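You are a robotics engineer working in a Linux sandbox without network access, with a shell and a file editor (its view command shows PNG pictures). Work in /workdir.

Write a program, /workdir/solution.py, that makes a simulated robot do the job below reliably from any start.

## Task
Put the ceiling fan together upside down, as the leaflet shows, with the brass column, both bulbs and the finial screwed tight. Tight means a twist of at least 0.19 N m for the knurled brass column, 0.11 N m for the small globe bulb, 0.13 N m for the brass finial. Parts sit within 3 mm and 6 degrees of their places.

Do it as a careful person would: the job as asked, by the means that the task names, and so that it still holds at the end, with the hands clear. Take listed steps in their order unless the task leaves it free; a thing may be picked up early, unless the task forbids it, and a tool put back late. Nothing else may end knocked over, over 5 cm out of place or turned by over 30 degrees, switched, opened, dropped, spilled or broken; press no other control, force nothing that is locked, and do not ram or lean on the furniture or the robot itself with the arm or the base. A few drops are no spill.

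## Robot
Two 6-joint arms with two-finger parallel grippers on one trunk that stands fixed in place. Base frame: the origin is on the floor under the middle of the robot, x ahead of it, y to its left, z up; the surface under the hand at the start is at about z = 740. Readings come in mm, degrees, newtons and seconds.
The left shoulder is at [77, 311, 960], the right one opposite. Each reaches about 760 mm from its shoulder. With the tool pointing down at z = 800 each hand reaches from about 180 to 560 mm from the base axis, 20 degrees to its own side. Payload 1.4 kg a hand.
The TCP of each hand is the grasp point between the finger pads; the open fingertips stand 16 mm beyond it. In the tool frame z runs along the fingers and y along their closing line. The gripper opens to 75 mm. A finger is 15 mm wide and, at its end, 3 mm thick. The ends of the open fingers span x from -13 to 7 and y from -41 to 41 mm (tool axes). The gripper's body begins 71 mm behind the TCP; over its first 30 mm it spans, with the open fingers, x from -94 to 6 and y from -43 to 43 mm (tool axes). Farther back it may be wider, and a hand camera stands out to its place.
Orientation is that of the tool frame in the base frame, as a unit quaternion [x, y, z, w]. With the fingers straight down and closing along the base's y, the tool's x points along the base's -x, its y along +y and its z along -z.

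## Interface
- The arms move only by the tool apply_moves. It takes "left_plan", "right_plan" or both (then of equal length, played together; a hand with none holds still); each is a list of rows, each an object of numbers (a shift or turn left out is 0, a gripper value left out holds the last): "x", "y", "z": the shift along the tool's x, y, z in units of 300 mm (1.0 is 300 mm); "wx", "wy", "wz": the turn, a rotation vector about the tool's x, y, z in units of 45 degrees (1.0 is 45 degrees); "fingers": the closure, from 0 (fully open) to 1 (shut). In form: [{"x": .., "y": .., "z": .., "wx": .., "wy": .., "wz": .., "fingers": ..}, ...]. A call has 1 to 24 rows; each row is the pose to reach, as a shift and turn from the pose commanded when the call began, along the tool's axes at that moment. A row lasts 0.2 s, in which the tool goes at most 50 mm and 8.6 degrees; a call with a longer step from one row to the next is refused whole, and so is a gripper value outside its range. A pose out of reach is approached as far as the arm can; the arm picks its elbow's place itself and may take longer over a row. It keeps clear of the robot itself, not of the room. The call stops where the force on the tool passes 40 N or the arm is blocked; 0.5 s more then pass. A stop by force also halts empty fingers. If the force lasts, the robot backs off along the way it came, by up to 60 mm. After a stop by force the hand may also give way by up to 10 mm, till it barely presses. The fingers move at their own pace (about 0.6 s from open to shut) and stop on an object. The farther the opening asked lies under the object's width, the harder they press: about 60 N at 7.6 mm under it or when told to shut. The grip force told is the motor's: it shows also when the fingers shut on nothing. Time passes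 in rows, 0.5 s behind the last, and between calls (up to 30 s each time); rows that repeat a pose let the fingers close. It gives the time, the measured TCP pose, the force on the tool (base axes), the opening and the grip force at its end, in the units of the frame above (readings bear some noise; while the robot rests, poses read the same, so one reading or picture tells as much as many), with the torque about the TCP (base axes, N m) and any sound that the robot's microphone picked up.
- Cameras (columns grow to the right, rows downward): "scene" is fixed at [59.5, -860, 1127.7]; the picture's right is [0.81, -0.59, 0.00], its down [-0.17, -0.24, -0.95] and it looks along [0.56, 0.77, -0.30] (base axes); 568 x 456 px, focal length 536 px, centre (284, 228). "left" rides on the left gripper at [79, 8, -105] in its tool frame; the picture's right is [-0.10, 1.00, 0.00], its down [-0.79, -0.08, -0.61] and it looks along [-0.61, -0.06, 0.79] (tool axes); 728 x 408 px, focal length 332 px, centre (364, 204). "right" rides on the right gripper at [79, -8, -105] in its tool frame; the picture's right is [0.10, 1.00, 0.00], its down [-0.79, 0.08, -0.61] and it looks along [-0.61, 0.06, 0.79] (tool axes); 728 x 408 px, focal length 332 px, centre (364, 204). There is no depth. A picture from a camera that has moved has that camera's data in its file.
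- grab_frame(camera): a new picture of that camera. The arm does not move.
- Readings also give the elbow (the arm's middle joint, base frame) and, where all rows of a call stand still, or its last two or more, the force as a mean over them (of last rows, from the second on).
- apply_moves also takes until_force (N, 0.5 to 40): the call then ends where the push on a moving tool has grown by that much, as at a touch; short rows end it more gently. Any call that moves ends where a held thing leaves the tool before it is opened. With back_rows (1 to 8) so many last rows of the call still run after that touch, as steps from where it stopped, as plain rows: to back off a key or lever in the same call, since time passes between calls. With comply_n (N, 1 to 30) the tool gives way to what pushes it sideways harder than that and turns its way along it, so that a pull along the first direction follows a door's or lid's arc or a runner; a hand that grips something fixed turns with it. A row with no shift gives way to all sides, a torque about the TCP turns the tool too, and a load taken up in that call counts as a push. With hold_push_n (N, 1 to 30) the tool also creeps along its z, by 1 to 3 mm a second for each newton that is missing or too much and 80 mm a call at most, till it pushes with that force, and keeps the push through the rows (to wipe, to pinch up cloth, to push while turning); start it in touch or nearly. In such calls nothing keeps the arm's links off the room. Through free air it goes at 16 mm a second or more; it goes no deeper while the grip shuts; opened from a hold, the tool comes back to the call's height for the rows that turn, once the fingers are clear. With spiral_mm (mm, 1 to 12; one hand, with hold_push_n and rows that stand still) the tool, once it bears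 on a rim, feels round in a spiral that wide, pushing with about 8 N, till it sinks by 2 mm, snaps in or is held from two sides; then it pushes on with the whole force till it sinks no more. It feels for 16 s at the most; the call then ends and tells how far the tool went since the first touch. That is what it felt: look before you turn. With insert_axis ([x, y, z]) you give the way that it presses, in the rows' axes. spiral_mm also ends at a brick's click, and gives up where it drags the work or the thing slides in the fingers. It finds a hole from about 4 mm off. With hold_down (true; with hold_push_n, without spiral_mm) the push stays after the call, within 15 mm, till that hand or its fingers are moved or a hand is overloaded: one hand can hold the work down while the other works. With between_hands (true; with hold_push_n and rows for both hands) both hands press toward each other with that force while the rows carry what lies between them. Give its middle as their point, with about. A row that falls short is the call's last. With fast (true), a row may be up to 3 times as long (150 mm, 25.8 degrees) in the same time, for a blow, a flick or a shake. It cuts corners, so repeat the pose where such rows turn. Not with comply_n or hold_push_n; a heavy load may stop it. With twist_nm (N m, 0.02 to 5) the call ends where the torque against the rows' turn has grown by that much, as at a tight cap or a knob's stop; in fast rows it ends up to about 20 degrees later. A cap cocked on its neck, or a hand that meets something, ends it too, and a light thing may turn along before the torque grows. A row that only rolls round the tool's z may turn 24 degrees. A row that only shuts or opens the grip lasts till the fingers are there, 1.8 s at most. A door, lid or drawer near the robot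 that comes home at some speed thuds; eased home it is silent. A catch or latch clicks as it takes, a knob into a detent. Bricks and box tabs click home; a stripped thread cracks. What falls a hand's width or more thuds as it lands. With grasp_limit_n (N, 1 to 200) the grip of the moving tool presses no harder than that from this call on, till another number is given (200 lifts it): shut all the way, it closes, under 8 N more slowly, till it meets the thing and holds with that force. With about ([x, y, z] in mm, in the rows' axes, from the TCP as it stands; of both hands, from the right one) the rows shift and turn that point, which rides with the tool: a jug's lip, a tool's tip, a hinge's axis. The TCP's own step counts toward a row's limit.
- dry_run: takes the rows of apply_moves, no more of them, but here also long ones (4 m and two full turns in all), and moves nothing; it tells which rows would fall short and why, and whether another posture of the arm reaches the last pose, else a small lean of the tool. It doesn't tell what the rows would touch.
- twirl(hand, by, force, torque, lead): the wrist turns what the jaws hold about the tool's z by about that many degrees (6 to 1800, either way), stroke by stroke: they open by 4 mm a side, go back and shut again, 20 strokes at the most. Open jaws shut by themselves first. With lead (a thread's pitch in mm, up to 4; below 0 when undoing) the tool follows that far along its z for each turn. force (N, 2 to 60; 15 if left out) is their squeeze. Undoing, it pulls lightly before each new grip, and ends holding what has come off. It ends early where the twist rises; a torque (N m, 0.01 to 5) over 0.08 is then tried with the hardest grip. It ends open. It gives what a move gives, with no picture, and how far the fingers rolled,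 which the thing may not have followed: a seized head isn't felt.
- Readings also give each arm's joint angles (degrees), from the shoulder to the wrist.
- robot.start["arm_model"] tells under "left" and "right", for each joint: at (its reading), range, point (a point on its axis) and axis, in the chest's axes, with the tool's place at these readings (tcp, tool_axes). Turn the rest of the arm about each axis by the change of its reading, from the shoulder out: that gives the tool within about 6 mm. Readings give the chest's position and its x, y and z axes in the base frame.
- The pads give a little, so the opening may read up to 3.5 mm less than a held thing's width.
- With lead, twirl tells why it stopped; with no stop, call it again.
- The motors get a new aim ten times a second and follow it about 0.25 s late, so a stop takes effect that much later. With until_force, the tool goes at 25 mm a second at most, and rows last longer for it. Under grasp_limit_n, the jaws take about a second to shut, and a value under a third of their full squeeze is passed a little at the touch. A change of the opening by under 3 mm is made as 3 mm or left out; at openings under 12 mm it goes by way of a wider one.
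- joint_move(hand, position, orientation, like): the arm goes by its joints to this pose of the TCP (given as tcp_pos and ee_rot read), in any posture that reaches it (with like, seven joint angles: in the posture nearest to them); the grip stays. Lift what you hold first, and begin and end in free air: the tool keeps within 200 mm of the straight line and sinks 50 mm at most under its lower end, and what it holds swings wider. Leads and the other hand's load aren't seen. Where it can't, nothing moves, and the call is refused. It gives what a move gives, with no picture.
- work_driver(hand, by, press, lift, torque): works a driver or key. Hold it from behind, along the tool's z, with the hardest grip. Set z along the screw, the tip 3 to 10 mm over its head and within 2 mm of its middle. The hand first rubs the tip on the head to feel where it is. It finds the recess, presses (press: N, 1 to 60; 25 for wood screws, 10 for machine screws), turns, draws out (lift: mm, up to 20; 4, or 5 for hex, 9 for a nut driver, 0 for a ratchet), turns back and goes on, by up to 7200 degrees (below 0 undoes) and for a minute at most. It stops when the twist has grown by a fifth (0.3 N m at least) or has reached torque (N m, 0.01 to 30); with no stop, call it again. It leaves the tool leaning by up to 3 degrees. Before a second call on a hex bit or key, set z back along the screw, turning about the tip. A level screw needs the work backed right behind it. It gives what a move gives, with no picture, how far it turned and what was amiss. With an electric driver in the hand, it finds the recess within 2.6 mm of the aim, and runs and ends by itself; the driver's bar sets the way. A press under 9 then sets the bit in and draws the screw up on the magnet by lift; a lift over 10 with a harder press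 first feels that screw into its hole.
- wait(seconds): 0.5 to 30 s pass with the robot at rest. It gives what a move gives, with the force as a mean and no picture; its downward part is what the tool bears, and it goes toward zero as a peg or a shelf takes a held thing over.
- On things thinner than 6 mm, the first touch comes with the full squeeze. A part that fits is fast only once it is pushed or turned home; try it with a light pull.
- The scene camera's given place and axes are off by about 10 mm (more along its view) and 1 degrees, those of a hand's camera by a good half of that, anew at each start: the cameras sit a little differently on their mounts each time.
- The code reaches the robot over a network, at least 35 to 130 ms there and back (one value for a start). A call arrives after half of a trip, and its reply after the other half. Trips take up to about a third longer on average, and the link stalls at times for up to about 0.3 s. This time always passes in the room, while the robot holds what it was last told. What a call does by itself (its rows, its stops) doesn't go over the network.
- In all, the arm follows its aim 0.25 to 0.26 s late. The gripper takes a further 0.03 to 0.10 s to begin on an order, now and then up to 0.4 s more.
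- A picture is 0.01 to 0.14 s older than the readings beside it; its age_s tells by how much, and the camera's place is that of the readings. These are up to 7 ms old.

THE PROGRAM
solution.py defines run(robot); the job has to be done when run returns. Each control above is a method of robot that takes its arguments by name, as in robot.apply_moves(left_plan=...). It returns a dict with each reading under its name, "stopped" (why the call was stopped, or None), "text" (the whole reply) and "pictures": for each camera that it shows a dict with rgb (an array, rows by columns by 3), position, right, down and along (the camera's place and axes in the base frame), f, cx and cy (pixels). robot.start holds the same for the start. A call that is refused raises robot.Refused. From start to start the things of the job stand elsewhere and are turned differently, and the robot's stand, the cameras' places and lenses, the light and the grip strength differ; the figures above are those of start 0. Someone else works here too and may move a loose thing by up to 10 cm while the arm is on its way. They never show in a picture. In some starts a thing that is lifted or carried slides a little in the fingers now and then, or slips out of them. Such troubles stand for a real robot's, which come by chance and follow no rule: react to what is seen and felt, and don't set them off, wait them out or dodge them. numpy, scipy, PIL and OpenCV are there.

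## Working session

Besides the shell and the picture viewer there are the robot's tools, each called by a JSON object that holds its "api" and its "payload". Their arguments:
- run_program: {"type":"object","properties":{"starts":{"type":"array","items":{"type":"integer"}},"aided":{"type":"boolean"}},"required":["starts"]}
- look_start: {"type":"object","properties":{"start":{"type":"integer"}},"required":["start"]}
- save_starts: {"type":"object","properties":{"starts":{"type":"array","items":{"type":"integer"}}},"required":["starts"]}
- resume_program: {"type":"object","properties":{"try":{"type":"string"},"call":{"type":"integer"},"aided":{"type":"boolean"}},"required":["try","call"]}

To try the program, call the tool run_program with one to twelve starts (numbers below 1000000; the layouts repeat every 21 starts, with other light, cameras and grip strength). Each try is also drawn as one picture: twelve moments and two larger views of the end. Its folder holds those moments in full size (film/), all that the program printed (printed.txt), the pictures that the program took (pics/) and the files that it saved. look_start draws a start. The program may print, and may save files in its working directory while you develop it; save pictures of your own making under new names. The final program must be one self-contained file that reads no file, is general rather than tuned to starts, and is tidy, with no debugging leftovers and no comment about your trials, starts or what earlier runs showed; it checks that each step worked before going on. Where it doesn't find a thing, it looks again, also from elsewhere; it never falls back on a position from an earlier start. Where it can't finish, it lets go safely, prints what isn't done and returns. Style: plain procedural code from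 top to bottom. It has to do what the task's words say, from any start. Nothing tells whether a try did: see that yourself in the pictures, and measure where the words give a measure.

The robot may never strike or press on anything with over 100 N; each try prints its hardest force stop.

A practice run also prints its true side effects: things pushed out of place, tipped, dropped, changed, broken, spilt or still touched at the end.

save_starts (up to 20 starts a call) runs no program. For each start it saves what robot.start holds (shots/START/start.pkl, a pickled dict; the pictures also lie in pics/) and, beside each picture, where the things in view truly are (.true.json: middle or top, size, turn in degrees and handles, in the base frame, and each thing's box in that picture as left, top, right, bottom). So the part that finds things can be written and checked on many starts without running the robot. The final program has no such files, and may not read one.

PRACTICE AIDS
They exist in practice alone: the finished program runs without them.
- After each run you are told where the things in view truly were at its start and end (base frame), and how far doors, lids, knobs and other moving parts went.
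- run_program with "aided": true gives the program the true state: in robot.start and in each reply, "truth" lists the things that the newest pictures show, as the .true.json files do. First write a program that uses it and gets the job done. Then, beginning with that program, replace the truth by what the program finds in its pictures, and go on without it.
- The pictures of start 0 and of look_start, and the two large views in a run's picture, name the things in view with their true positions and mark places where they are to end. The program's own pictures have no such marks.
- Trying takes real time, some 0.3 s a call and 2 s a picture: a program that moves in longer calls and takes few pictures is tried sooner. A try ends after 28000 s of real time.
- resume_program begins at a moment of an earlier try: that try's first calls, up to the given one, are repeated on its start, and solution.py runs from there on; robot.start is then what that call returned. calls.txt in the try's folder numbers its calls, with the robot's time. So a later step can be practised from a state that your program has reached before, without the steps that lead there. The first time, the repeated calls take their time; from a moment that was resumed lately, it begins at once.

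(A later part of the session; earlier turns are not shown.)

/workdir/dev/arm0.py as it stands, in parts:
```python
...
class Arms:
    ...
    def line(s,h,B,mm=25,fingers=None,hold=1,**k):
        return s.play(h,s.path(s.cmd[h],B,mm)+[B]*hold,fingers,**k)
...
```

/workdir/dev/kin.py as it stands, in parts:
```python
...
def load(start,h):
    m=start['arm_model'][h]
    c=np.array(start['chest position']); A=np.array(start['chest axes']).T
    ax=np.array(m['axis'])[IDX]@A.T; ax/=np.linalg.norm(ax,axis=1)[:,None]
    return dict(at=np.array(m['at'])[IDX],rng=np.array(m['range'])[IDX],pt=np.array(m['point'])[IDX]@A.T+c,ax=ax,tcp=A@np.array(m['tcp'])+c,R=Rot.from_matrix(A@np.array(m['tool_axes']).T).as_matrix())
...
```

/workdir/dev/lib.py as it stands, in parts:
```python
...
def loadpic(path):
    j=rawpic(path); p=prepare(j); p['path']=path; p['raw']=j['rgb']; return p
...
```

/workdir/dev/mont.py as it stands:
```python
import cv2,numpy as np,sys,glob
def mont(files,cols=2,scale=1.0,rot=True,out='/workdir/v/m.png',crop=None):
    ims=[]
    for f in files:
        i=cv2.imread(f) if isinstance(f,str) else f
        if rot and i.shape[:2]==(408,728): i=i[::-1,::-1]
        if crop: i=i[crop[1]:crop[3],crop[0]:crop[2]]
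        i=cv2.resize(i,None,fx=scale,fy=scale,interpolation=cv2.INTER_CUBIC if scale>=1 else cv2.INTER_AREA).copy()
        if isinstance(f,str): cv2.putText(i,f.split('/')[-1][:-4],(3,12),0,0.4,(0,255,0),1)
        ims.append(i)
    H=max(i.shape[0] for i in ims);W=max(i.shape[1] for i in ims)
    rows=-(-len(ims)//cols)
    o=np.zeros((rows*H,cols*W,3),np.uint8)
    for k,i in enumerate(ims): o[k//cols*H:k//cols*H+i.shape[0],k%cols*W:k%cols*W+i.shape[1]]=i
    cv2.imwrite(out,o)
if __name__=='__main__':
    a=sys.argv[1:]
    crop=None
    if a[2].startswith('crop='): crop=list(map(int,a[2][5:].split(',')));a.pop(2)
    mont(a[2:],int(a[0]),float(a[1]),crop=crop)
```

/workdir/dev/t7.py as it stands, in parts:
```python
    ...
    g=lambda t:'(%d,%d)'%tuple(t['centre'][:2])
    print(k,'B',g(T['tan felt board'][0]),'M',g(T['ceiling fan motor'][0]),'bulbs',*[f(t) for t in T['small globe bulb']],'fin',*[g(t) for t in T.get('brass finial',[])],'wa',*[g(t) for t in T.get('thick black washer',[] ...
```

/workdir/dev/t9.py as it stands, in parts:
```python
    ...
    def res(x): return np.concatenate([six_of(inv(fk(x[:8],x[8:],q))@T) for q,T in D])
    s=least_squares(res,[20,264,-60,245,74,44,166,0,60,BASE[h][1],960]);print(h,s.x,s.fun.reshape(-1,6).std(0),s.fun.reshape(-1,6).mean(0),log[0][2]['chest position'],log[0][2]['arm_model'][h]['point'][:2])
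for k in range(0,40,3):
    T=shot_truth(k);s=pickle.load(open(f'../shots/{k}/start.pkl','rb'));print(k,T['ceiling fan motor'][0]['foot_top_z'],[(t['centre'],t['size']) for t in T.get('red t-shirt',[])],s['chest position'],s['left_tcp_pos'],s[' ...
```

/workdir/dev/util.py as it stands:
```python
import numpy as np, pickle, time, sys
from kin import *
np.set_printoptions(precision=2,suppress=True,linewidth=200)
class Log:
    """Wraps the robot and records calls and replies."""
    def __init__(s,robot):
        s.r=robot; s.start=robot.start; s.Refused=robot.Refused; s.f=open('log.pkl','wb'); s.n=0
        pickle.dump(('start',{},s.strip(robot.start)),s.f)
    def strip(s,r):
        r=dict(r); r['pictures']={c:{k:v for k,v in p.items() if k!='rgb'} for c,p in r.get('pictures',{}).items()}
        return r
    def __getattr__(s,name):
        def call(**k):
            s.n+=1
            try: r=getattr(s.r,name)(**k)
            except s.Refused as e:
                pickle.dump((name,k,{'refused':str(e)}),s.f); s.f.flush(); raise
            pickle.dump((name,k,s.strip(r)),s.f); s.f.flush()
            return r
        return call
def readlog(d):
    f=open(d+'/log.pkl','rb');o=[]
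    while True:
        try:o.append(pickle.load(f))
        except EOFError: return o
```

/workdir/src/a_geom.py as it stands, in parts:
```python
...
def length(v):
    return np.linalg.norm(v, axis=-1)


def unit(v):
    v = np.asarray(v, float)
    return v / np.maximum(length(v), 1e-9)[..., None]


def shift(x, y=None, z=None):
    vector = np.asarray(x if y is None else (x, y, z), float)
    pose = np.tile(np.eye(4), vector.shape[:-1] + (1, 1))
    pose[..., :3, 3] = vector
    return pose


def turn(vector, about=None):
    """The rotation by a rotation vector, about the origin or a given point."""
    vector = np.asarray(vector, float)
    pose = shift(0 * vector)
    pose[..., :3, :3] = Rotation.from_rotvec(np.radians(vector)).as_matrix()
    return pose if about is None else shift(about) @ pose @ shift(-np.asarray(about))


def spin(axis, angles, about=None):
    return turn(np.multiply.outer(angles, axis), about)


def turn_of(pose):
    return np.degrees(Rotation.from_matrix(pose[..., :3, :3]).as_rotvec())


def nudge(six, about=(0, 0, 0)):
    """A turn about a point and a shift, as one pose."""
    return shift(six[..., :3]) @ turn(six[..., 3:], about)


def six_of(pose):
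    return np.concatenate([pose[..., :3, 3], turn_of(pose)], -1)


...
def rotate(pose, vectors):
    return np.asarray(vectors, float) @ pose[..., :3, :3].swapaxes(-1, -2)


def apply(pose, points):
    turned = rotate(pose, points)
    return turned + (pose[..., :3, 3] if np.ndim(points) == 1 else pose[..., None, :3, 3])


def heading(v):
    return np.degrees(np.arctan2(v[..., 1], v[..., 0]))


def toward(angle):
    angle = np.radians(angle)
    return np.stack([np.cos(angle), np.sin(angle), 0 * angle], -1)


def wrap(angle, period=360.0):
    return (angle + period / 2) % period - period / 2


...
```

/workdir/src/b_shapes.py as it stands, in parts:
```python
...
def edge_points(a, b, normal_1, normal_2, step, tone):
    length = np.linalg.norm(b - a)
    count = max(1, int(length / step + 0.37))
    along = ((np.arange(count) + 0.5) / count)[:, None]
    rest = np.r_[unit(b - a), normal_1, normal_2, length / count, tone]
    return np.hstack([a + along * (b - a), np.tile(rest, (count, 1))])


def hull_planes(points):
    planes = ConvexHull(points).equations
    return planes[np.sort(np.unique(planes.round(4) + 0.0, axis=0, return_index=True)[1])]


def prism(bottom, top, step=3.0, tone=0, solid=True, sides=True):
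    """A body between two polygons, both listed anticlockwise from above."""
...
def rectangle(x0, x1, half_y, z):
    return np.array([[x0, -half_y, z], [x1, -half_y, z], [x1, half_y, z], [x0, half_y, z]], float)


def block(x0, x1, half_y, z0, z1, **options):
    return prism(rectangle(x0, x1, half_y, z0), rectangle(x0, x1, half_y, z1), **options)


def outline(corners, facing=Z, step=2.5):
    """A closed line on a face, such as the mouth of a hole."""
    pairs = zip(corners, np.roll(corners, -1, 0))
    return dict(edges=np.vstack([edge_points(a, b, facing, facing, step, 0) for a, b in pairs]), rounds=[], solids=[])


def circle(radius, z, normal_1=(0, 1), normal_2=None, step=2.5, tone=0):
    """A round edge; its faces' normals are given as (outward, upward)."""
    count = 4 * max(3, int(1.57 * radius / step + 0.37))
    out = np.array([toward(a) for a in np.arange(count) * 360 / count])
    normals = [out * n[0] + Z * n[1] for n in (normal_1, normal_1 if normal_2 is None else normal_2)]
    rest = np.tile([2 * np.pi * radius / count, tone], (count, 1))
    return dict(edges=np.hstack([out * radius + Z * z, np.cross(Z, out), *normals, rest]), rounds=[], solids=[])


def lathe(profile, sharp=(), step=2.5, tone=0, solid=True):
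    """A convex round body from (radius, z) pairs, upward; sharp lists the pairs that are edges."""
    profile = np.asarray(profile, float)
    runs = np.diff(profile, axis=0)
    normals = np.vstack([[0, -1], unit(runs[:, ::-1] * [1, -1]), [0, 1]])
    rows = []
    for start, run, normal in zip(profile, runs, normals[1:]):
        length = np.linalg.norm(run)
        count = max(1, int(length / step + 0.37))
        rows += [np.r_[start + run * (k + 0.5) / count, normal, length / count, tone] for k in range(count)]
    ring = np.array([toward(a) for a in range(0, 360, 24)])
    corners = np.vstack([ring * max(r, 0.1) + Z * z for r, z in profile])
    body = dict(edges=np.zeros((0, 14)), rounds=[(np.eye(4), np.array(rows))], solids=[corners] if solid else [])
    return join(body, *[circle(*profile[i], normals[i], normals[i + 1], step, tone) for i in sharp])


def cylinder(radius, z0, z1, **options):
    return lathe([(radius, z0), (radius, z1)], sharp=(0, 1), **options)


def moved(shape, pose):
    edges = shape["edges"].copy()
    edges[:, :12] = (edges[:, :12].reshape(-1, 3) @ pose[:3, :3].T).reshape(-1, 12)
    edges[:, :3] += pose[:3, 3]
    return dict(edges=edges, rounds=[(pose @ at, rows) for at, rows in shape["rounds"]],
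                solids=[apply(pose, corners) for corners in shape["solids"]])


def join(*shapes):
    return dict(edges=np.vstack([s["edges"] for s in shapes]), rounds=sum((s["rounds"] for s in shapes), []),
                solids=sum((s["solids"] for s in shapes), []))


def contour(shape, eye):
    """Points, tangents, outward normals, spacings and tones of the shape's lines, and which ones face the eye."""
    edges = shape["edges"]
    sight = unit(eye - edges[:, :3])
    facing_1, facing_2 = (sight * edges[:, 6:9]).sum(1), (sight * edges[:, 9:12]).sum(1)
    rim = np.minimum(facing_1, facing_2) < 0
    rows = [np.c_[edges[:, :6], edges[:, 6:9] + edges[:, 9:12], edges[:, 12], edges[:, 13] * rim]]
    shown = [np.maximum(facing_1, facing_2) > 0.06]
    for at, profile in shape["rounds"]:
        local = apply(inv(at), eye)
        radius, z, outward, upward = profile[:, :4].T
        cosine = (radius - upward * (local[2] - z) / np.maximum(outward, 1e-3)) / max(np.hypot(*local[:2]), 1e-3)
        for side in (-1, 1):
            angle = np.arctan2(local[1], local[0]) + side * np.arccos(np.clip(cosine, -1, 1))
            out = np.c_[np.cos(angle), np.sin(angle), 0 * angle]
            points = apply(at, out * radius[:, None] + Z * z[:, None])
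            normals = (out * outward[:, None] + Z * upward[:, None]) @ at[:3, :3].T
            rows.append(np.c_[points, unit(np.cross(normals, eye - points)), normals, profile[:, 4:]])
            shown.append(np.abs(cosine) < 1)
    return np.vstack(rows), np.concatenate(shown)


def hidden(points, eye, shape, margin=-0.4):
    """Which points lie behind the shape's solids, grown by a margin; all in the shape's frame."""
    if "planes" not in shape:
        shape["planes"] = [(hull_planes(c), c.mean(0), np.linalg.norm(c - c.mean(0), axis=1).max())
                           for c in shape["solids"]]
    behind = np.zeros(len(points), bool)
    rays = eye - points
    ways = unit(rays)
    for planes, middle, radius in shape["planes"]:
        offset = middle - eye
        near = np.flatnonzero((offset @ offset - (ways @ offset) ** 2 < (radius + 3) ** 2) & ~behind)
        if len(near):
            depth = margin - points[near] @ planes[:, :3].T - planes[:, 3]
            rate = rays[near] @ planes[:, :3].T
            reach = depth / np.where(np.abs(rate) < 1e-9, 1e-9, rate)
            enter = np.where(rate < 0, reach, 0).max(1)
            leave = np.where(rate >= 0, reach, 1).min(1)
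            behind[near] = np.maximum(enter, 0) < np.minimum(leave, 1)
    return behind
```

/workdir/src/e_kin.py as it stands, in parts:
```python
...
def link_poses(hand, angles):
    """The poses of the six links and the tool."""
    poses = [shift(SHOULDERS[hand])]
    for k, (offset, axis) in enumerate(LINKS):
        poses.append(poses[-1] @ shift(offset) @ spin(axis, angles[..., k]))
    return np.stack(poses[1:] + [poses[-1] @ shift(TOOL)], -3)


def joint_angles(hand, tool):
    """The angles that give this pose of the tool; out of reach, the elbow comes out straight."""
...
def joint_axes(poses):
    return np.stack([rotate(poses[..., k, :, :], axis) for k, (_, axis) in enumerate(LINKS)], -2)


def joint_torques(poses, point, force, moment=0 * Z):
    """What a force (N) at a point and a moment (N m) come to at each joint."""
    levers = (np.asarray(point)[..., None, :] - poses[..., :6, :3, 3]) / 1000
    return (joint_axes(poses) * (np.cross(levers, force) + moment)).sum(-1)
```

View /workdir/v/m.png

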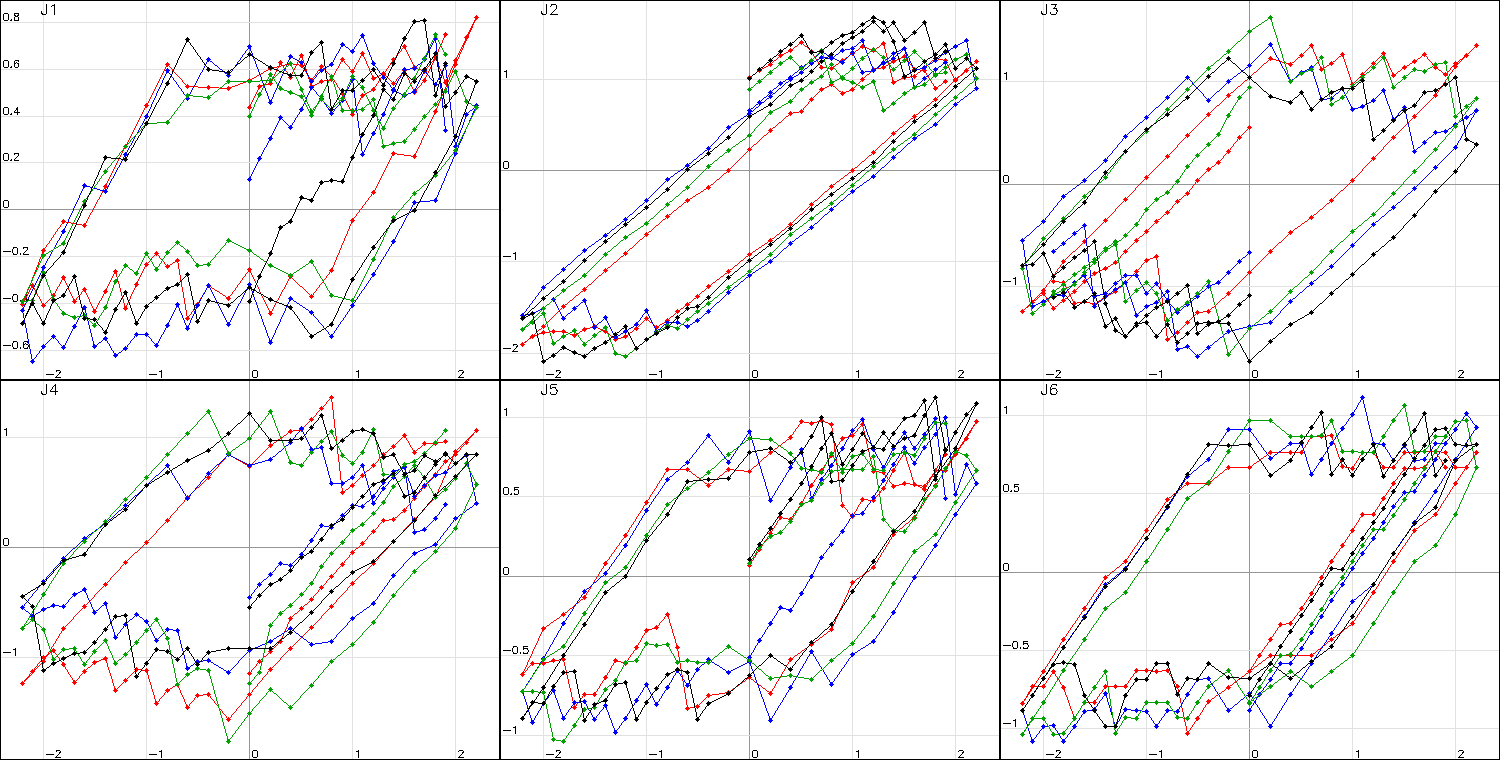

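```bash
cd /workdir
python - <<'EOF'
s=open('/workdir/src/b_shapes.py').read()
s=s.replace('''    length = np.linalg.norm(b - a)
    count = max(1, int(length / step + 0.37))
    along = ((np.arange(count) + 0.5) / count)[:, None]
    rest = np.r_[unit(b - a), normal_1, normal_2, length / count, tone]
''','''    count = max(1, int(length(b - a) / step + 0.37))
    along = ((np.arange(count) + 0.5) / count)[:, None]
    rest = np.r_[unit(b - a), normal_1, normal_2, length(b - a) / count, tone]
''')
s=s.replace('''        length = np.linalg.norm(run)
        count = max(1, int(length / step + 0.37))
        rows += [np.r_[start + run * (k + 0.5) / count, normal, length / count, tone] for k in range(count)]
    ring = np.array([toward(a) for a in range(0, 360, 24)])
''','''        count = max(1, int(length(run) / step + 0.37))
        rows += [np.r_[start + run * (k + 0.5) / count, normal, length(run) / count, tone] for k in range(count)]
    ring = toward(np.arange(0, 360, 22.5))
''')
s=s.replace("out = np.array([toward(a) for a in np.arange(count) * 360 / count])","out = toward(np.arange(count) * 360 / count)")
s=s.replace('''def hidden(points, eye, shape, margin=-0.4):
    """Which points lie behind the shape's solids, grown by a margin; all in the shape's frame."""
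    if "planes" not in shape:
        shape["planes"] = [(hull_planes(c), c.mean(0), np.linalg.norm(c - c.mean(0), axis=1).max())
                           for c in shape["solids"]]
''','''def hulls(shape):
    """The planes, middle and radius of each solid."""
    if "hulls" not in shape:
        shape["hulls"] = [(hull_planes(c), c.mean(0), length(c - c.mean(0)).max()) for c in shape["solids"]]
    return shape["hulls"]


def hidden(points, eye, shape, margin):
    """Which points lie behind the shape's solids, grown by a margin; all in the shape's frame."""
''')
s=s.replace('''    for planes, middle, radius in shape["planes"]:''','''    for planes, middle, radius in hulls(shape):''')
s=s.replace("(radius + 3) ** 2","(radius + margin) ** 2")
s=s.replace('''def moved(shape, pose):''','''def bulk(shape):
    """The shape as an obstacle only, with no lines."""
    return dict(shape, edges=shape["edges"][:0], rounds=[])


def moved(shape, pose):''')
s=s.replace('''    edges[:, :12] = (edges[:, :12].reshape(-1, 3) @ pose[:3, :3].T).reshape(-1, 12)''','''    edges[:, :12] = rotate(pose, edges[:, :12].reshape(-1, 3)).reshape(-1, 12)''')
s=s.replace('''            normals = (out * outward[:, None] + Z * upward[:, None]) @ at[:3, :3].T''','''            normals = rotate(at, out * outward[:, None] + Z * upward[:, None])''')
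s+='''

def skin(shape, step):
    """Points spread over the faces of the shape's solids."""
    points = []
    for corners in shape["solids"]:
        for a, b, c in corners[ConvexHull(corners).simplices]:
            count = int(2 * max(length(b - a), length(c - a), length(c - b)) / step) + 1
            u, v = np.tril_indices(count + 1)
            points.append(a + np.outer(u, b - a) / count + np.outer(v, c - b) / count)
    points = np.vstack([*shape["solids"], *points])
    return points[np.unique(np.floor(points / step), axis=0, return_index=True)[1]]
'''
open('/workdir/src/b_shapes.py','w').write(s)
EOF
cat > src/c_parts.py <<'EOF'


# ---------------------------------------------------------------- the parts and the hands
# A round part has its origin at the middle of its lower end, as it sits in the fan.

TABLE, FELT = 740.0, 749.0
SOCKET_AT, SOCKET_TOP, COLLAR_TOP, SPINDLE_TOP, STUD_TOP = 52.0, 85.5, 100.6, 160.0, 172.0
LAMP_AT, LAMP_TOP = 47.1, 24.9


def motor_shape():
    socket = join(block(-13.7, 13.7, 12.7, 61.9, SOCKET_TOP, tone=-1), outline(rectangle(-9.2, 9.2, 7.8, SOCKET_TOP)))
    return join(bulk(lathe([(66.5, 0), (86.2, 20), (86.2, 43), (70.1, 61.9)])),
                circle(86.2, 29, (1, 0), step=6), circle(86.2, 36.7, (1, 0), step=6),
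                circle(70.1, 61.9, step=5), cylinder(20, 61.9, COLLAR_TOP),
                *[moved(socket, spin(Z, angle) @ shift(SOCKET_AT * X)) for angle in (45, 135, 225, 315)],
                block(-5.87, 5.87, 5.87, COLLAR_TOP, 157.6, tone=-1),
                lathe([(4.4, SPINDLE_TOP), (4.4, STUD_TOP)], sharp=(1,)))


def paddle_shape():
    """Its origin is where the peg leaves the bar, which runs along x."""
    root = 10.7 * toward(np.array([180, 210, 240, 270])) + [63.3, -23.7, 0]
    tip = 34.6 * toward(np.array([270, 292, 315, 338, 360])) + [222.5, -10, 0]
    half = np.vstack([root, tip])
    rim = np.vstack([half, half[::-1] * [1, -1, 1]])
    blade = moved(prism(rim - 3.8 * Z, rim, step=5, sides=False), shift(-0.85 * Z) @ spin(X, 11.6))
    return join(block(-9.6, 126.6, 8.7, 0, 12.4), block(-8, 8, 6.5, -20, 0), blade)


def pan_shape():
    lamp = join(cylinder(10.2, 3, LAMP_TOP, tone=-1), circle(7.4, LAMP_TOP))
    return join(bulk(cylinder(83.3, 0, 3)), circle(83.3, 11.2, (1, 0), (0, 1), step=5), circle(83.3, 0, (1, 0), step=5),
                block(-16, 16, 16, 3, 25.9), outline(rectangle(-6.1, 6.1, 6.1, 25.9)),
                moved(lamp, shift(LAMP_AT * Y)), moved(lamp, shift(-LAMP_AT * Y)))


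def bulb_shape():
    globe = 16 * toward(np.arange(-30, 91, 10))[:, :2] + [0, 38.6]
    return join(lathe([(5.3, 1), (5.3, 11)], sharp=(0,)), bulk(lathe([(5.3, 11), (6.9, 18.3)])),
                lathe([(6.9, 18.3), *globe]))


def board_shape():
    """The felt board, with the stands and blocks on it; its origin is at the middle of its top."""
    stand = block(-13.9, 13.9, 12.5, 0, 24.4)
    rest = join(block(-14.8, 14.8, 14.8, 0, 15.8), circle(6.6, 15.8))
    return join(block(-245, 245, 520, -9, 0, step=12, solid=False),
                *[moved(stand, shift(-200.3, y, 0)) for y in (-450, -325, 325, 450)],
                moved(rest, shift(-40, -170, 0)), moved(rest, shift(0, -235, 0)),
                moved(bulk(cylinder(4, 0, 8)), shift(-190, 45, 0)))


SHAPES = dict(
    board=board_shape(), motor=motor_shape(), paddle=paddle_shape(), pan=pan_shape(), bulb=bulb_shape(),
    cover=join(lathe([(67.9, 0), (67.9, 2.8), (28.4, 10.8)], step=4), circle(67.9, 2.8, step=5),
               cylinder(27, 10.8, 33.8), circle(9.5, 33.8)),
    column=join(cylinder(12.05, 0, 56), lathe([(2.74, 56), (2.74, 100.9)], sharp=(1,))),
    shade=join(lathe([(77.8, 0), (77.9, 25), (77.3, 45), (70.8, 63), (57.2, 78), (31.1, 87), (18.8, 89.9)],
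                     sharp=(0,), step=5), cylinder(18.85, 89.9, 104.1), circle(3.15, 104.1)),
    washer=join(cylinder(17, 0, 8.8, tone=-1), circle(4.1, 8.8)),
    finial=join(lathe([(11.8, 0), (11.8, 14.8), (4.5, 22.6)], sharp=(0,)), circle(4.15, 0, (0, -1)),
                lathe([(4.3, 23.5), (4.3, 28)])))
MIDDLES = dict(board=0 * Z, motor=85 * Z, paddle=80 * X, pan=15 * Z, bulb=36 * Z, cover=20 * Z, column=35 * Z,
               shade=85 * Z, washer=4.4 * Z, finial=9 * Z)
WEIGHTS = dict(paddle=1.0, cover=2.2, pan=2.5, column=1.1, bulb=0.2, shade=2.0, washer=0.1, finial=0.5)


def kind_of(name):
    return name.split()[0]


def mirror(hand):
    return np.array([1, 1 if hand == "left" else -1, 1])


def nominal_mount(hand):
    """The pose of the hand's camera in the tool's frame."""
    side = mirror(hand)[1]
    mount = shift(79, 8 * side, -105)
    axes = np.c_[[-0.1 * side, 1, 0], [-0.79, -0.08 * side, -0.61], [-0.61, -0.06 * side, 0.79]]
    mount[:3, :3] = Rotation.from_matrix(axes).as_matrix()
    return mount


def finger_outline(hand, opening):
    """The lines of the open fingers as the hand's own camera sees them, each with the finger on one side."""
    runs = [(1, [(4.8, 2, 15.9), (4.8, 6.9, -11.1), (5, 21.8, -47.1), (3.4, 23.8, -51), (2.7, 24.2, -65)]),
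            (1, [(-46.1, 1, -28.1), (-8.4, -1, 13.7), (5, -0.4, 16.9)]),
            (1, [(5.7, -31.6, -63.3), (5.5, -9.5, -63.2)]),
            (-1, [(-62, -25.8, -61.4), (5.4, -25.5, -61.4), (5.6, -25.4, -53.5), (5.3, -8, -11.2), (5, -3.5, 15.4),
                  (4.3, -1.2, 17.5), (-8.2, -0.6, 14.8), (-56, -3.3, -39.2)]),
            (0, [(-1.7, -17.9, -69.8), (-1.7, 1.9, -69.8)])]
    edges = []
    for side, corners in runs:
        corners = (np.array(corners) + Y * side * opening / 2) * mirror(hand)
        for a, b in zip(corners, corners[1:]):
            sight = unit(nominal_mount(hand)[:3, 3] - a)
            out = unit(np.cross(sight, b - a)) * mirror(hand)[1]
            edges.append(edge_points(a, b, unit(out + sight), unit(out - sight), 2.5, -1))
    return dict(edges=np.vstack(edges), rounds=[], solids=[])


@lru_cache(maxsize=None)
def hand_shape(hand, opening):
    """The fingers, the gripper's body and the camera, in the tool's frame."""
    sections = np.array([[(x, y, z) for x in (back, 5.5) for y in (0, thick)] for z, back, thick in
                         [(16, -9, 2.5), (-11, -31, 7), (-35, -53, 17), (-50, -80, 24), (-62, -94, 25.5)]])
    pieces = [np.vstack(pair) + Y * opening / 2 for pair in (sections[:2], sections[1:4], sections[3:])]
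    body = join(block(-94, 6, 45, -101, -62), moved(cylinder(32, -200, -101), shift(-44 * X)),
                block(-15, 70, 8, -140, -118), moved(block(-12, 12, 12, -24, 1), nominal_mount(hand)))
    return dict(bulk(body), solids=pieces + [piece * [1, -1, 1] for piece in pieces] + body["solids"])
EOF
cat > src/d_edges.py <<'EOF'


# ---------------------------------------------------------------- fitting shapes to pictures
# Poses here are in the camera's frame. Blinds are the (shape, pose, margin) of what may hide a shape.

def prepare(picture):
    """Adds what the edge search needs to a camera's picture."""
    smooth = cv2.GaussianBlur(picture["rgb"].astype(np.float32), (0, 0), 0.7)
    channels = cv2.transform(smooth, np.array([[1 / 3, 1 / 3, 1 / 3], [1, -1, 0], [0, 1, -1]]))
    slopes = [cv2.Sobel(channels, cv2.CV_32F, *d, scale=0.125) for d in ((1, 0), (0, 1))]
    given = shift(picture["position"])
    given[:3, :3] = Rotation.from_matrix(np.c_[picture["right"], picture["down"], picture["along"]]).as_matrix()
    return dict(rgb=smooth, floor=1.5 + 0.025 * channels[..., 0], slopes=slopes, given=given, f=picture["f"],
                centre=np.array([picture["cx"], picture["cy"]]) - 0.5)


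def project(picture, points):
    return points[..., :2] / np.maximum(points[..., 2:], 1.0) * picture["f"] + picture["centre"]


def inside(picture, pixels, border=3):
    height, width = picture["floor"].shape
    return ((pixels > border) & (pixels < [width - 1 - border, height - 1 - border])).all(-1)


def sample(image, pixels):
    pixels = pixels.astype(np.float32)
    return cv2.remap(image, pixels[..., 0], pixels[..., 1], cv2.INTER_LINEAR, borderMode=cv2.BORDER_REPLICATE)


def visible_lines(picture, shape, pose, blinds):
    """The points on the shape's lines that the picture can show; their tangents keep the shape on one side."""
    rows, shown = contour(shape, inv(pose)[:3, 3])
    points = apply(pose, rows[:, :3])
    keep = np.flatnonzero(shown & (points[:, 2] > 25) & inside(picture, project(picture, points)))
    for other, other_pose, margin in [(shape, pose, -0.4), *blinds]:
        back = inv(other_pose)
        keep = keep[~hidden(apply(back, points[keep]), back[:3, 3], other, margin)]
    rows = rows[keep]
    side = (np.cross(rows[:, 3:6], rows[:, :3] - inv(pose)[:3, 3]) * rows[:, 6:9]).sum(1)
    lines = dict(points=rows[:, :3], tangents=rows[:, 3:6] * np.where(side < 0, -1, 1)[:, None], tones=rows[:, 10])
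    return dict(lines, weights=np.minimum(1, length(trace(picture, lines, pose)[1]) * rows[:, 9] / 4))


def trace(picture, lines, pose):
    """The pixels of the lines' points, and their outward normals, as long as a millimetre of line."""
    points = apply(pose, lines["points"])
    pixels = project(picture, points)
    along = project(picture, points + rotate(pose, lines["tangents"])) - pixels
    return pixels, along[..., ::-1] * [1, -1]


def edge_candidates(picture, pixels, normals, tones, reach):
    """Offsets along each normal at which the contrast peaks, and how much each is like such an edge."""
    steps = np.arange(-reach - 1, reach + 1.1, 1.0)
    pixels = pixels[:, None] + steps[:, None] * normals[:, None]
    slope_x, slope_y = (sample(slope, pixels) for slope in picture["slopes"])
    across = slope_x * normals[:, None, :1] + slope_y * normals[:, None, 1:]
    contrast = length(across)
    aligned = contrast ** 2 / ((slope_x ** 2 + slope_y ** 2).sum(2) + 0.3)
    likeness = contrast ** 2 / (contrast ** 2 + sample(picture["floor"], pixels) ** 2) * aligned ** 4
    likeness *= np.where(across[..., 0] * tones[:, None] > 0, 0.15, 1.0)
    before, here, after = contrast[:, :-2], contrast[:, 1:-1], contrast[:, 2:]
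    peak = (here > before) & (here >= after)
    offsets = steps[1:-1] + peak * 0.5 * (before - after) / np.minimum(before - 2 * here + after, -1e-6)
    return offsets, peak * likeness[:, 1:-1] * np.sqrt(here / (here.max(1, keepdims=True) + 1e-6))


def edge_distances(picture):
    """For 24 directions, each pixel's distance to an edge that gets lighter that way; then to one of either sense."""
    if "distances" not in picture:
        slopes = [(slope * (100 / picture["floor"][..., None])).astype(np.int16) for slope in picture["slopes"]]
        rows, columns = np.nonzero(cv2.Canny(*slopes, 60, 110, L2gradient=True))
        slope = np.stack([s[rows, columns] for s in picture["slopes"]], -1)
        strongest = slope[np.arange(len(rows)), length(slope).argmax(1)]
        direction = heading(strongest) + 180 * ((strongest * slope[:, 0]).sum(1) < 0)
        maps = []
        for angle in range(0, 360, 15):
            blank, these = np.ones(picture["floor"].shape, np.uint8), np.abs(wrap(direction - angle)) < 16
            blank[rows[these], columns[these]] = 0
            maps.append(cv2.convertScaleAbs(cv2.distanceTransform(blank, cv2.DIST_L2, 3).clip(0, 60), alpha=4))
        picture["distances"] = np.stack(maps + [np.minimum(maps[k], maps[k - 12]) for k in range(24)])
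    return picture["distances"]


def overlap(picture, lines, poses, slack):
    """The share of the lines that lies within about slack pixels of a like edge, for each of the poses."""
    pixels, normals = trace(picture, lines, poses)
    seen = inside(picture, pixels)
    layer = np.round(heading(normals) / 15).astype(int) % 24 + 24 * (lines["tones"] == 0)
    columns, rows = np.moveaxis(np.round(pixels).astype(int) * seen[..., None], -1, 0)
    closeness = np.exp(-0.5 * (np.arange(256) / 4 / slack) ** 2)[edge_distances(picture)[layer, rows, columns]]
    return np.where(seen, closeness, 0.25) @ lines["weights"] / lines["weights"].sum()


def pixel_rates(picture, lines, pose, middle):
    """How far each line point moves along its normal as the shape is nudged about its middle."""
    pixels, normals = trace(picture, lines, pose)
    probes = project(picture, apply(nudge(0.01 * np.eye(6), middle) @ pose, lines["points"]))
    return pixels, unit(normals), 100 * ((probes - pixels) * unit(normals)).sum(-1).T


def search(picture, lines, pose, middle, prior, blur):
    """The likeliest nudges of the shape, by drawing from the prior and closing in on the best draws."""
    some = {key: values[::1 + len(values) // 90] for key, values in lines.items()}
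    root, dice = np.linalg.cholesky(prior), np.random.default_rng(0)
    parents, scale = np.zeros((1, 6)), 1.3
    while True:
        draws = parents[np.arange(900) % len(parents)] + dice.normal(size=(900, 6)) * scale
        draws[:len(parents)] = parents
        slack = max(1.3, 0.3 * blur * scale)
        scores = 40 * overlap(picture, some, nudge(draws @ root.T, middle) @ pose, slack) - (draws ** 2).sum(1) / 2
        order = np.argsort(-scores)
        if blur * scale < 2:
            return draws[order[:8]].mean(0) @ root.T
        parents, scale = draws[order[:int(6 + 40 * scale)]], scale * 0.45


def align(picture, shape, pose, middle, prior, blinds):
    """Nudges a shape onto the picture's edges, given the covariance of that nudge.

    Returns the nudge, its new covariance, the amount of line in view and the share of it that matches.
    """
    six, firmness = np.zeros(6), np.linalg.inv(prior)
    lines = visible_lines(picture, shape, pose, blinds)
    if lines["weights"].sum() < 4:
        return six, prior, 0.0, 0.0
    rates = pixel_rates(picture, lines, pose, middle)[2]
    blur = np.sqrt(np.average(((rates @ prior) * rates).sum(1), weights=lines["weights"]))
    if blur > 1.5:
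        six = search(picture, lines, pose, middle, prior, blur)
    for stage, width in enumerate((2.0, 1.3, 0.9, 0.7)):
        now = nudge(six, middle) @ pose
        if stage in (0, 2):
            lines = visible_lines(picture, shape, now, blinds)
        if lines["weights"].sum() < 4:
            return 0 * six, prior, 0.0, 0.0
        pixels, normals, rates = pixel_rates(picture, lines, now, middle + six[:3])
        offsets, likeness = edge_candidates(picture, pixels, normals, lines["tones"], int(2.5 * width + 1.5))
        step = np.zeros(6)
        for _ in range(5):
            share = likeness * np.exp(-0.5 * ((offsets - (rates @ step)[:, None]) / width) ** 2)
            total = share.sum(1)
            aims = (share * offsets).sum(1) / (total + 1e-9)
            trust = lines["weights"] * total / (total + 0.2) / (0.5 + width ** 2)
            normal = firmness + rates.T @ (rates * trust[:, None])
            step = np.linalg.solve(normal, rates.T @ (aims * trust) - firmness @ six)
        six = np.r_[six[:3] + step[:3], turn_of(turn(step[3:]) @ turn(six[3:]))]
    return six, np.linalg.inv(normal), lines["weights"].sum(), np.average(total.clip(0, 1), weights=lines["weights"])
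EOF
cat > src/f_track.py <<'EOF'


# ---------------------------------------------------------------- keeping track
# One Kalman filter holds the errors of both arms, of the cameras' mounts and of every part's pose.
# Each frame rides on a parent: the world, a hand or another part. Its error is a nudge about its
# middle along the parent's axes. An arm's errors are, per joint, an offset, a flex under load
# and a play that changes as it moves, and then a shift of its shoulder.

ARM_MEAN = np.r_[np.zeros(6), [0, 0.03, 0.05, 0.6, 1.2, 0.3], np.zeros(9)]
PLAY = np.array([0.06, 0.06, 0.08, 0.15, 0.15, 0.15])
ARM_SPREAD = np.r_[[1, 1, 1, 3, 1.5, 1.5], [0.01, 0.05, 0.1, 0.5, 0.7, 0.7], PLAY, [6, 6, 6]]


def reserve(name, spread):
    """Gives a name its share of the filter, with errors that are independent of all others."""
    if name not in job.slots:
        job.slots[name] = slice(len(job.cov), len(job.cov) + len(spread))
        job.cov = np.pad(job.cov, (0, len(spread)))
    slot = job.slots[name]
    job.cov[slot] = job.cov[:, slot] = 0
    job.cov[slot, slot] = np.diag(np.square(spread))


def attach(name, parent, pose, spread):
    """Says where a frame is on its parent, and how far off that may be."""
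    job.frames[name] = (parent, pose)
    reserve(name, spread)


def middle_of(name):
    return MIDDLES.get(kind_of(name), 0 * Z)


def parts():
    return [name for name in job.frames if kind_of(name) in SHAPES]


def riders(parent):
    return [name for name in parts() if job.frames[name][0] == parent]


def load_torques(hand, poses):
    """The joint torques from the weight of what the hand holds."""
    torques = 0 * poses[..., :6, 0, 0]
    for name in riders(hand):
        point = apply(poses[..., 6, :, :] @ job.frames[name][1], middle_of(name))
        torques = torques + joint_torques(poses, point, -WEIGHTS[kind_of(name)] * Z)
    return torques


def weight_torques(hand, angles):
    """The joint torques from the weight of the arm and its load."""
    poses = link_poses(hand, angles)
    return (load_torques(hand, poses) + joint_torques(poses, apply(poses[..., 6, :, :], [-35, 0, -120]), -9 * Z)
            + joint_torques(poses, poses[..., 3, :3, 3], -12 * Z) * [1, 1, 1, 0, 0, 0])


def angle_errors(hand, angles):
    offsets, flex, play = job.errors[hand][:18].reshape(3, 6)
    return offsets + flex * weight_torques(hand, angles) + play


def true_links(hand, angles):
    """Where the links truly are when the joints read these angles."""
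    return shift(job.errors[hand][18:]) @ link_poses(hand, angles + angle_errors(hand, angles))


def angles_for(hand, tool):
    """What the joints have to read for the tool to be truly at this pose."""
    angles = joint_angles(hand, shift(-job.errors[hand][18:]) @ tool)
    return angles - angle_errors(hand, angles - job.errors[hand][:6])


def twist_map(pose):
    """Turns a small nudge along a pose's axes and about its origin into one in the base frame."""
    axes = pose[:3, :3]
    return np.block([[axes, np.radians(np.cross(pose[:3, 3], axes.T)).T], [0 * axes, axes]])


def pose_of_frame(name):
    if name in HANDS:
        return true_links(name, job.angles[name])[6]
    return np.eye(4) if name == "world" else pose_of_frame(job.frames[name][0]) @ job.frames[name][1]


def rates_of(name):
    """How a frame moves with each error in the filter."""
    if name == "world":
        return np.zeros((6, len(job.cov)))
    if name in HANDS:
        poses, rates = true_links(name, job.angles[name]), rates_of("world")
        twists = np.c_[np.radians(np.cross(poses[:6, :3, 3], joint_axes(poses))), joint_axes(poses)].T
        rates[:, job.slots[name]] = np.c_[twists, twists * weight_torques(name, job.angles[name]), twists, np.eye(6, 3)]
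        return rates
    parent, pose = job.frames[name]
    rates = rates_of(parent)
    rates[:, job.slots[name]] = twist_map(pose_of_frame(parent) @ shift(apply(pose, middle_of(name))))
    return rates


def correct(errors):
    for hand in HANDS:
        job.errors[hand] = job.errors[hand] + errors[job.slots[hand]]
    for name, (parent, pose) in job.frames.items():
        job.frames[name] = (parent, nudge(errors[job.slots[name]], apply(pose, middle_of(name))) @ pose)


def take_readings(reply):
    """Notes a reply's readings. The finely read TCP sharpens the rounded angles."""
    job.reply = reply
    for hand in HANDS:
        read = np.delete(reply[hand + "_joint angles"], 2) - [0, 0, 0, 0, 90, 0]
        angles = read * ([-1, 1, 1, 1, -1, -1] if hand == "left" else 1)
        poses = link_poses(hand, angles)
        rates = np.radians(np.cross(joint_axes(poses), poses[6, :3, 3] - poses[:6, :3, 3]))
        angles += rates @ np.linalg.solve(rates.T @ rates + np.eye(3), reply[hand + "_tcp_pos"] - poses[6, :3, 3])
        kept = np.exp(-max(0, np.abs(angles - job.angles.get(hand, angles)).max() - 0.2) / 12)
        play = job.slots[hand].start + np.arange(12, 18)
        job.errors[hand][12:18] *= kept
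        job.cov[play] *= kept
        job.cov[:, play] *= kept
        job.cov[play, play] += (1 - kept ** 2) * PLAY ** 2
        job.angles[hand] = angles


def opening_of(hand):
    return int(round(job.reply[hand + "_opening"]))


def blinds_for(camera, name):
    """What may hide a part from a camera."""
    back = inv(pose_of_frame(camera + " camera"))
    return ([(SHAPES[kind_of(other)], back @ pose_of_frame(other), -0.4) for other in parts() if other != name]
            + [(hand_shape(hand, opening_of(hand)), back @ pose_of_frame(hand), 1.0 if hand == camera else 3.0)
               for hand in HANDS if hand != camera]
            + [(dict(hand_shape(camera, opening_of(camera)), hulls=hulls(hand_shape(camera, opening_of(camera)))[:7]),
                back @ pose_of_frame(camera), 1.0)] * (camera in HANDS))


def sight(picture, camera, name, enough=0.4):
    """Looks for a part about where it should be, and learns from it if it is there.

    Returns the amount of its lines in view and the share of them that matches. A hand's name means its fingers.
    """
    for attempt in range(2):
        eye, pose = pose_of_frame(camera + " camera"), pose_of_frame(name)
        middle = apply(inv(eye) @ pose, middle_of(name))
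        rates = inv(twist_map(eye @ shift(middle))) @ (rates_of(name) - rates_of(camera + " camera"))
        ray, far = unit(middle), length(middle)
        prior = rates @ job.cov @ rates.T + np.diag([(0.0006 * far) ** 2] * 3 + [0.25 ** 2] * 3)
        prior[:3, :3] += np.outer(ray, ray) * (0.005 * far) ** 2
        if name in HANDS:
            shape, blinds = finger_outline(name, opening_of(name)), []
        else:
            shape, blinds = SHAPES[kind_of(name)], blinds_for(camera, name)
        six, posterior, amount, share = align(picture, shape, inv(eye) @ pose, middle, prior, blinds)
        if share < enough:
            break
        gain = job.cov @ rates.T @ inv(prior)
        correct(gain @ six)
        if attempt or max(length(six[:3]) / 8, length(six[3:]) / 4) < 1:
            job.cov = job.cov - gain @ (prior - posterior) @ gain.T
            job.cov = (job.cov + job.cov.T) / 2
            break
    return amount, share


def begin_tracking(start):
    job.slots, job.frames, job.angles, job.cov = {}, {}, {}, np.zeros((0, 0))
    job.errors = {hand: ARM_MEAN.copy() for hand in HANDS}
    for hand in HANDS:
        reserve(hand, ARM_SPREAD)
        attach(hand + " camera", hand, nominal_mount(hand), [5, 4, 6, 0.45, 0.45, 0.45])
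    attach("scene camera", "world", prepare(start["pictures"]["scene"])["given"], [12, 12, 12, 1, 1, 1])
    take_readings(start)
    for hand in HANDS:
        sight(prepare(start["pictures"][hand]), hand, hand)
EOF
cat >> dev/lib.py <<'EOF'
KIND={'ceiling fan motor':'motor','fan paddle':'paddle','hub cover':'cover','lamp pan':'pan','amber lamp shade':'shade','thick black washer':'washer','knurled brass column':'column','small globe bulb':'bulb','brass finial':'finial','tan felt board':'board'}
def draw(pic,camera,names=None,s=1.5,crop=None,rot=True,label=None):
    im=cv2.resize(np.ascontiguousarray(pic['raw'][...,::-1]),None,fx=s,fy=s,interpolation=cv2.INTER_CUBIC)
    back=inv(pose_of_frame(camera+' camera'))
    for n in (parts() if names is None else names):
        sh,bl=(finger_outline(n,opening_of(n)),[]) if n in HANDS else (SHAPES[kind_of(n)],blinds_for(camera,n))
        T=back@pose_of_frame(n);l=visible_lines(pic,sh,T,bl);px,nn=trace(pic,l,T)
        for p,d,t in zip(px,unit(nn),l['tones']):
            f=lambda p:tuple(int(v) for v in ((p+0.5)*s-0.5)*16)
            cv2.circle(im,f(p),10,(0,255,0),-1,cv2.LINE_AA,4)
            if t: cv2.line(im,f(p),f(p+2*d),(0,255,255),1,cv2.LINE_AA,4)
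    if rot and pic['raw'].shape[0]==408: im=im[::-1,::-1]
    if crop: im=im[int(crop[1]*s):int(crop[3]*s),int(crop[0]*s):int(crop[2]*s)]
    im=np.ascontiguousarray(im)
    if label: cv2.putText(im,label,(3,14),0,.5,(0,255,255),1)
    return im
EOF
cat > dev/u3.py <<'EOF'
from lib import *
V,SEG,MO=pickle.load(open('fing3.pkl','rb'));E=[];ims=[];t=time.time()
for k in range(40):
    s=pickle.load(open(f'../shots/{k}/start.pkl','rb'));begin_tracking(s)
    for h in HANDS:
        E.append(six_of(inv(MO[k,h])@job.frames[h+' camera'][1]))
        if k<2: ims.append(draw(loadpic(f'../shots/{k}/pics/000_{h}.png'),h,[h],1))
E=np.array(E);print(time.time()-t,E.mean(0),E.std(0),np.abs(E).max(0),np.sqrt(np.diag(job.cov)[job.slots['left camera']]));mont(ims,2,1,rot=False)
EOF
cd dev && python u3.py
```

```text
15.671586275100708 [ 0.02 -0.01  0.03  0.01 -0.    0.01] [0.18 0.13 0.04 0.06 0.07 0.07] [0.8  0.47 0.13 0.19 0.32 0.19] [0.58 0.72 0.62 0.24 0.24 0.28]
```

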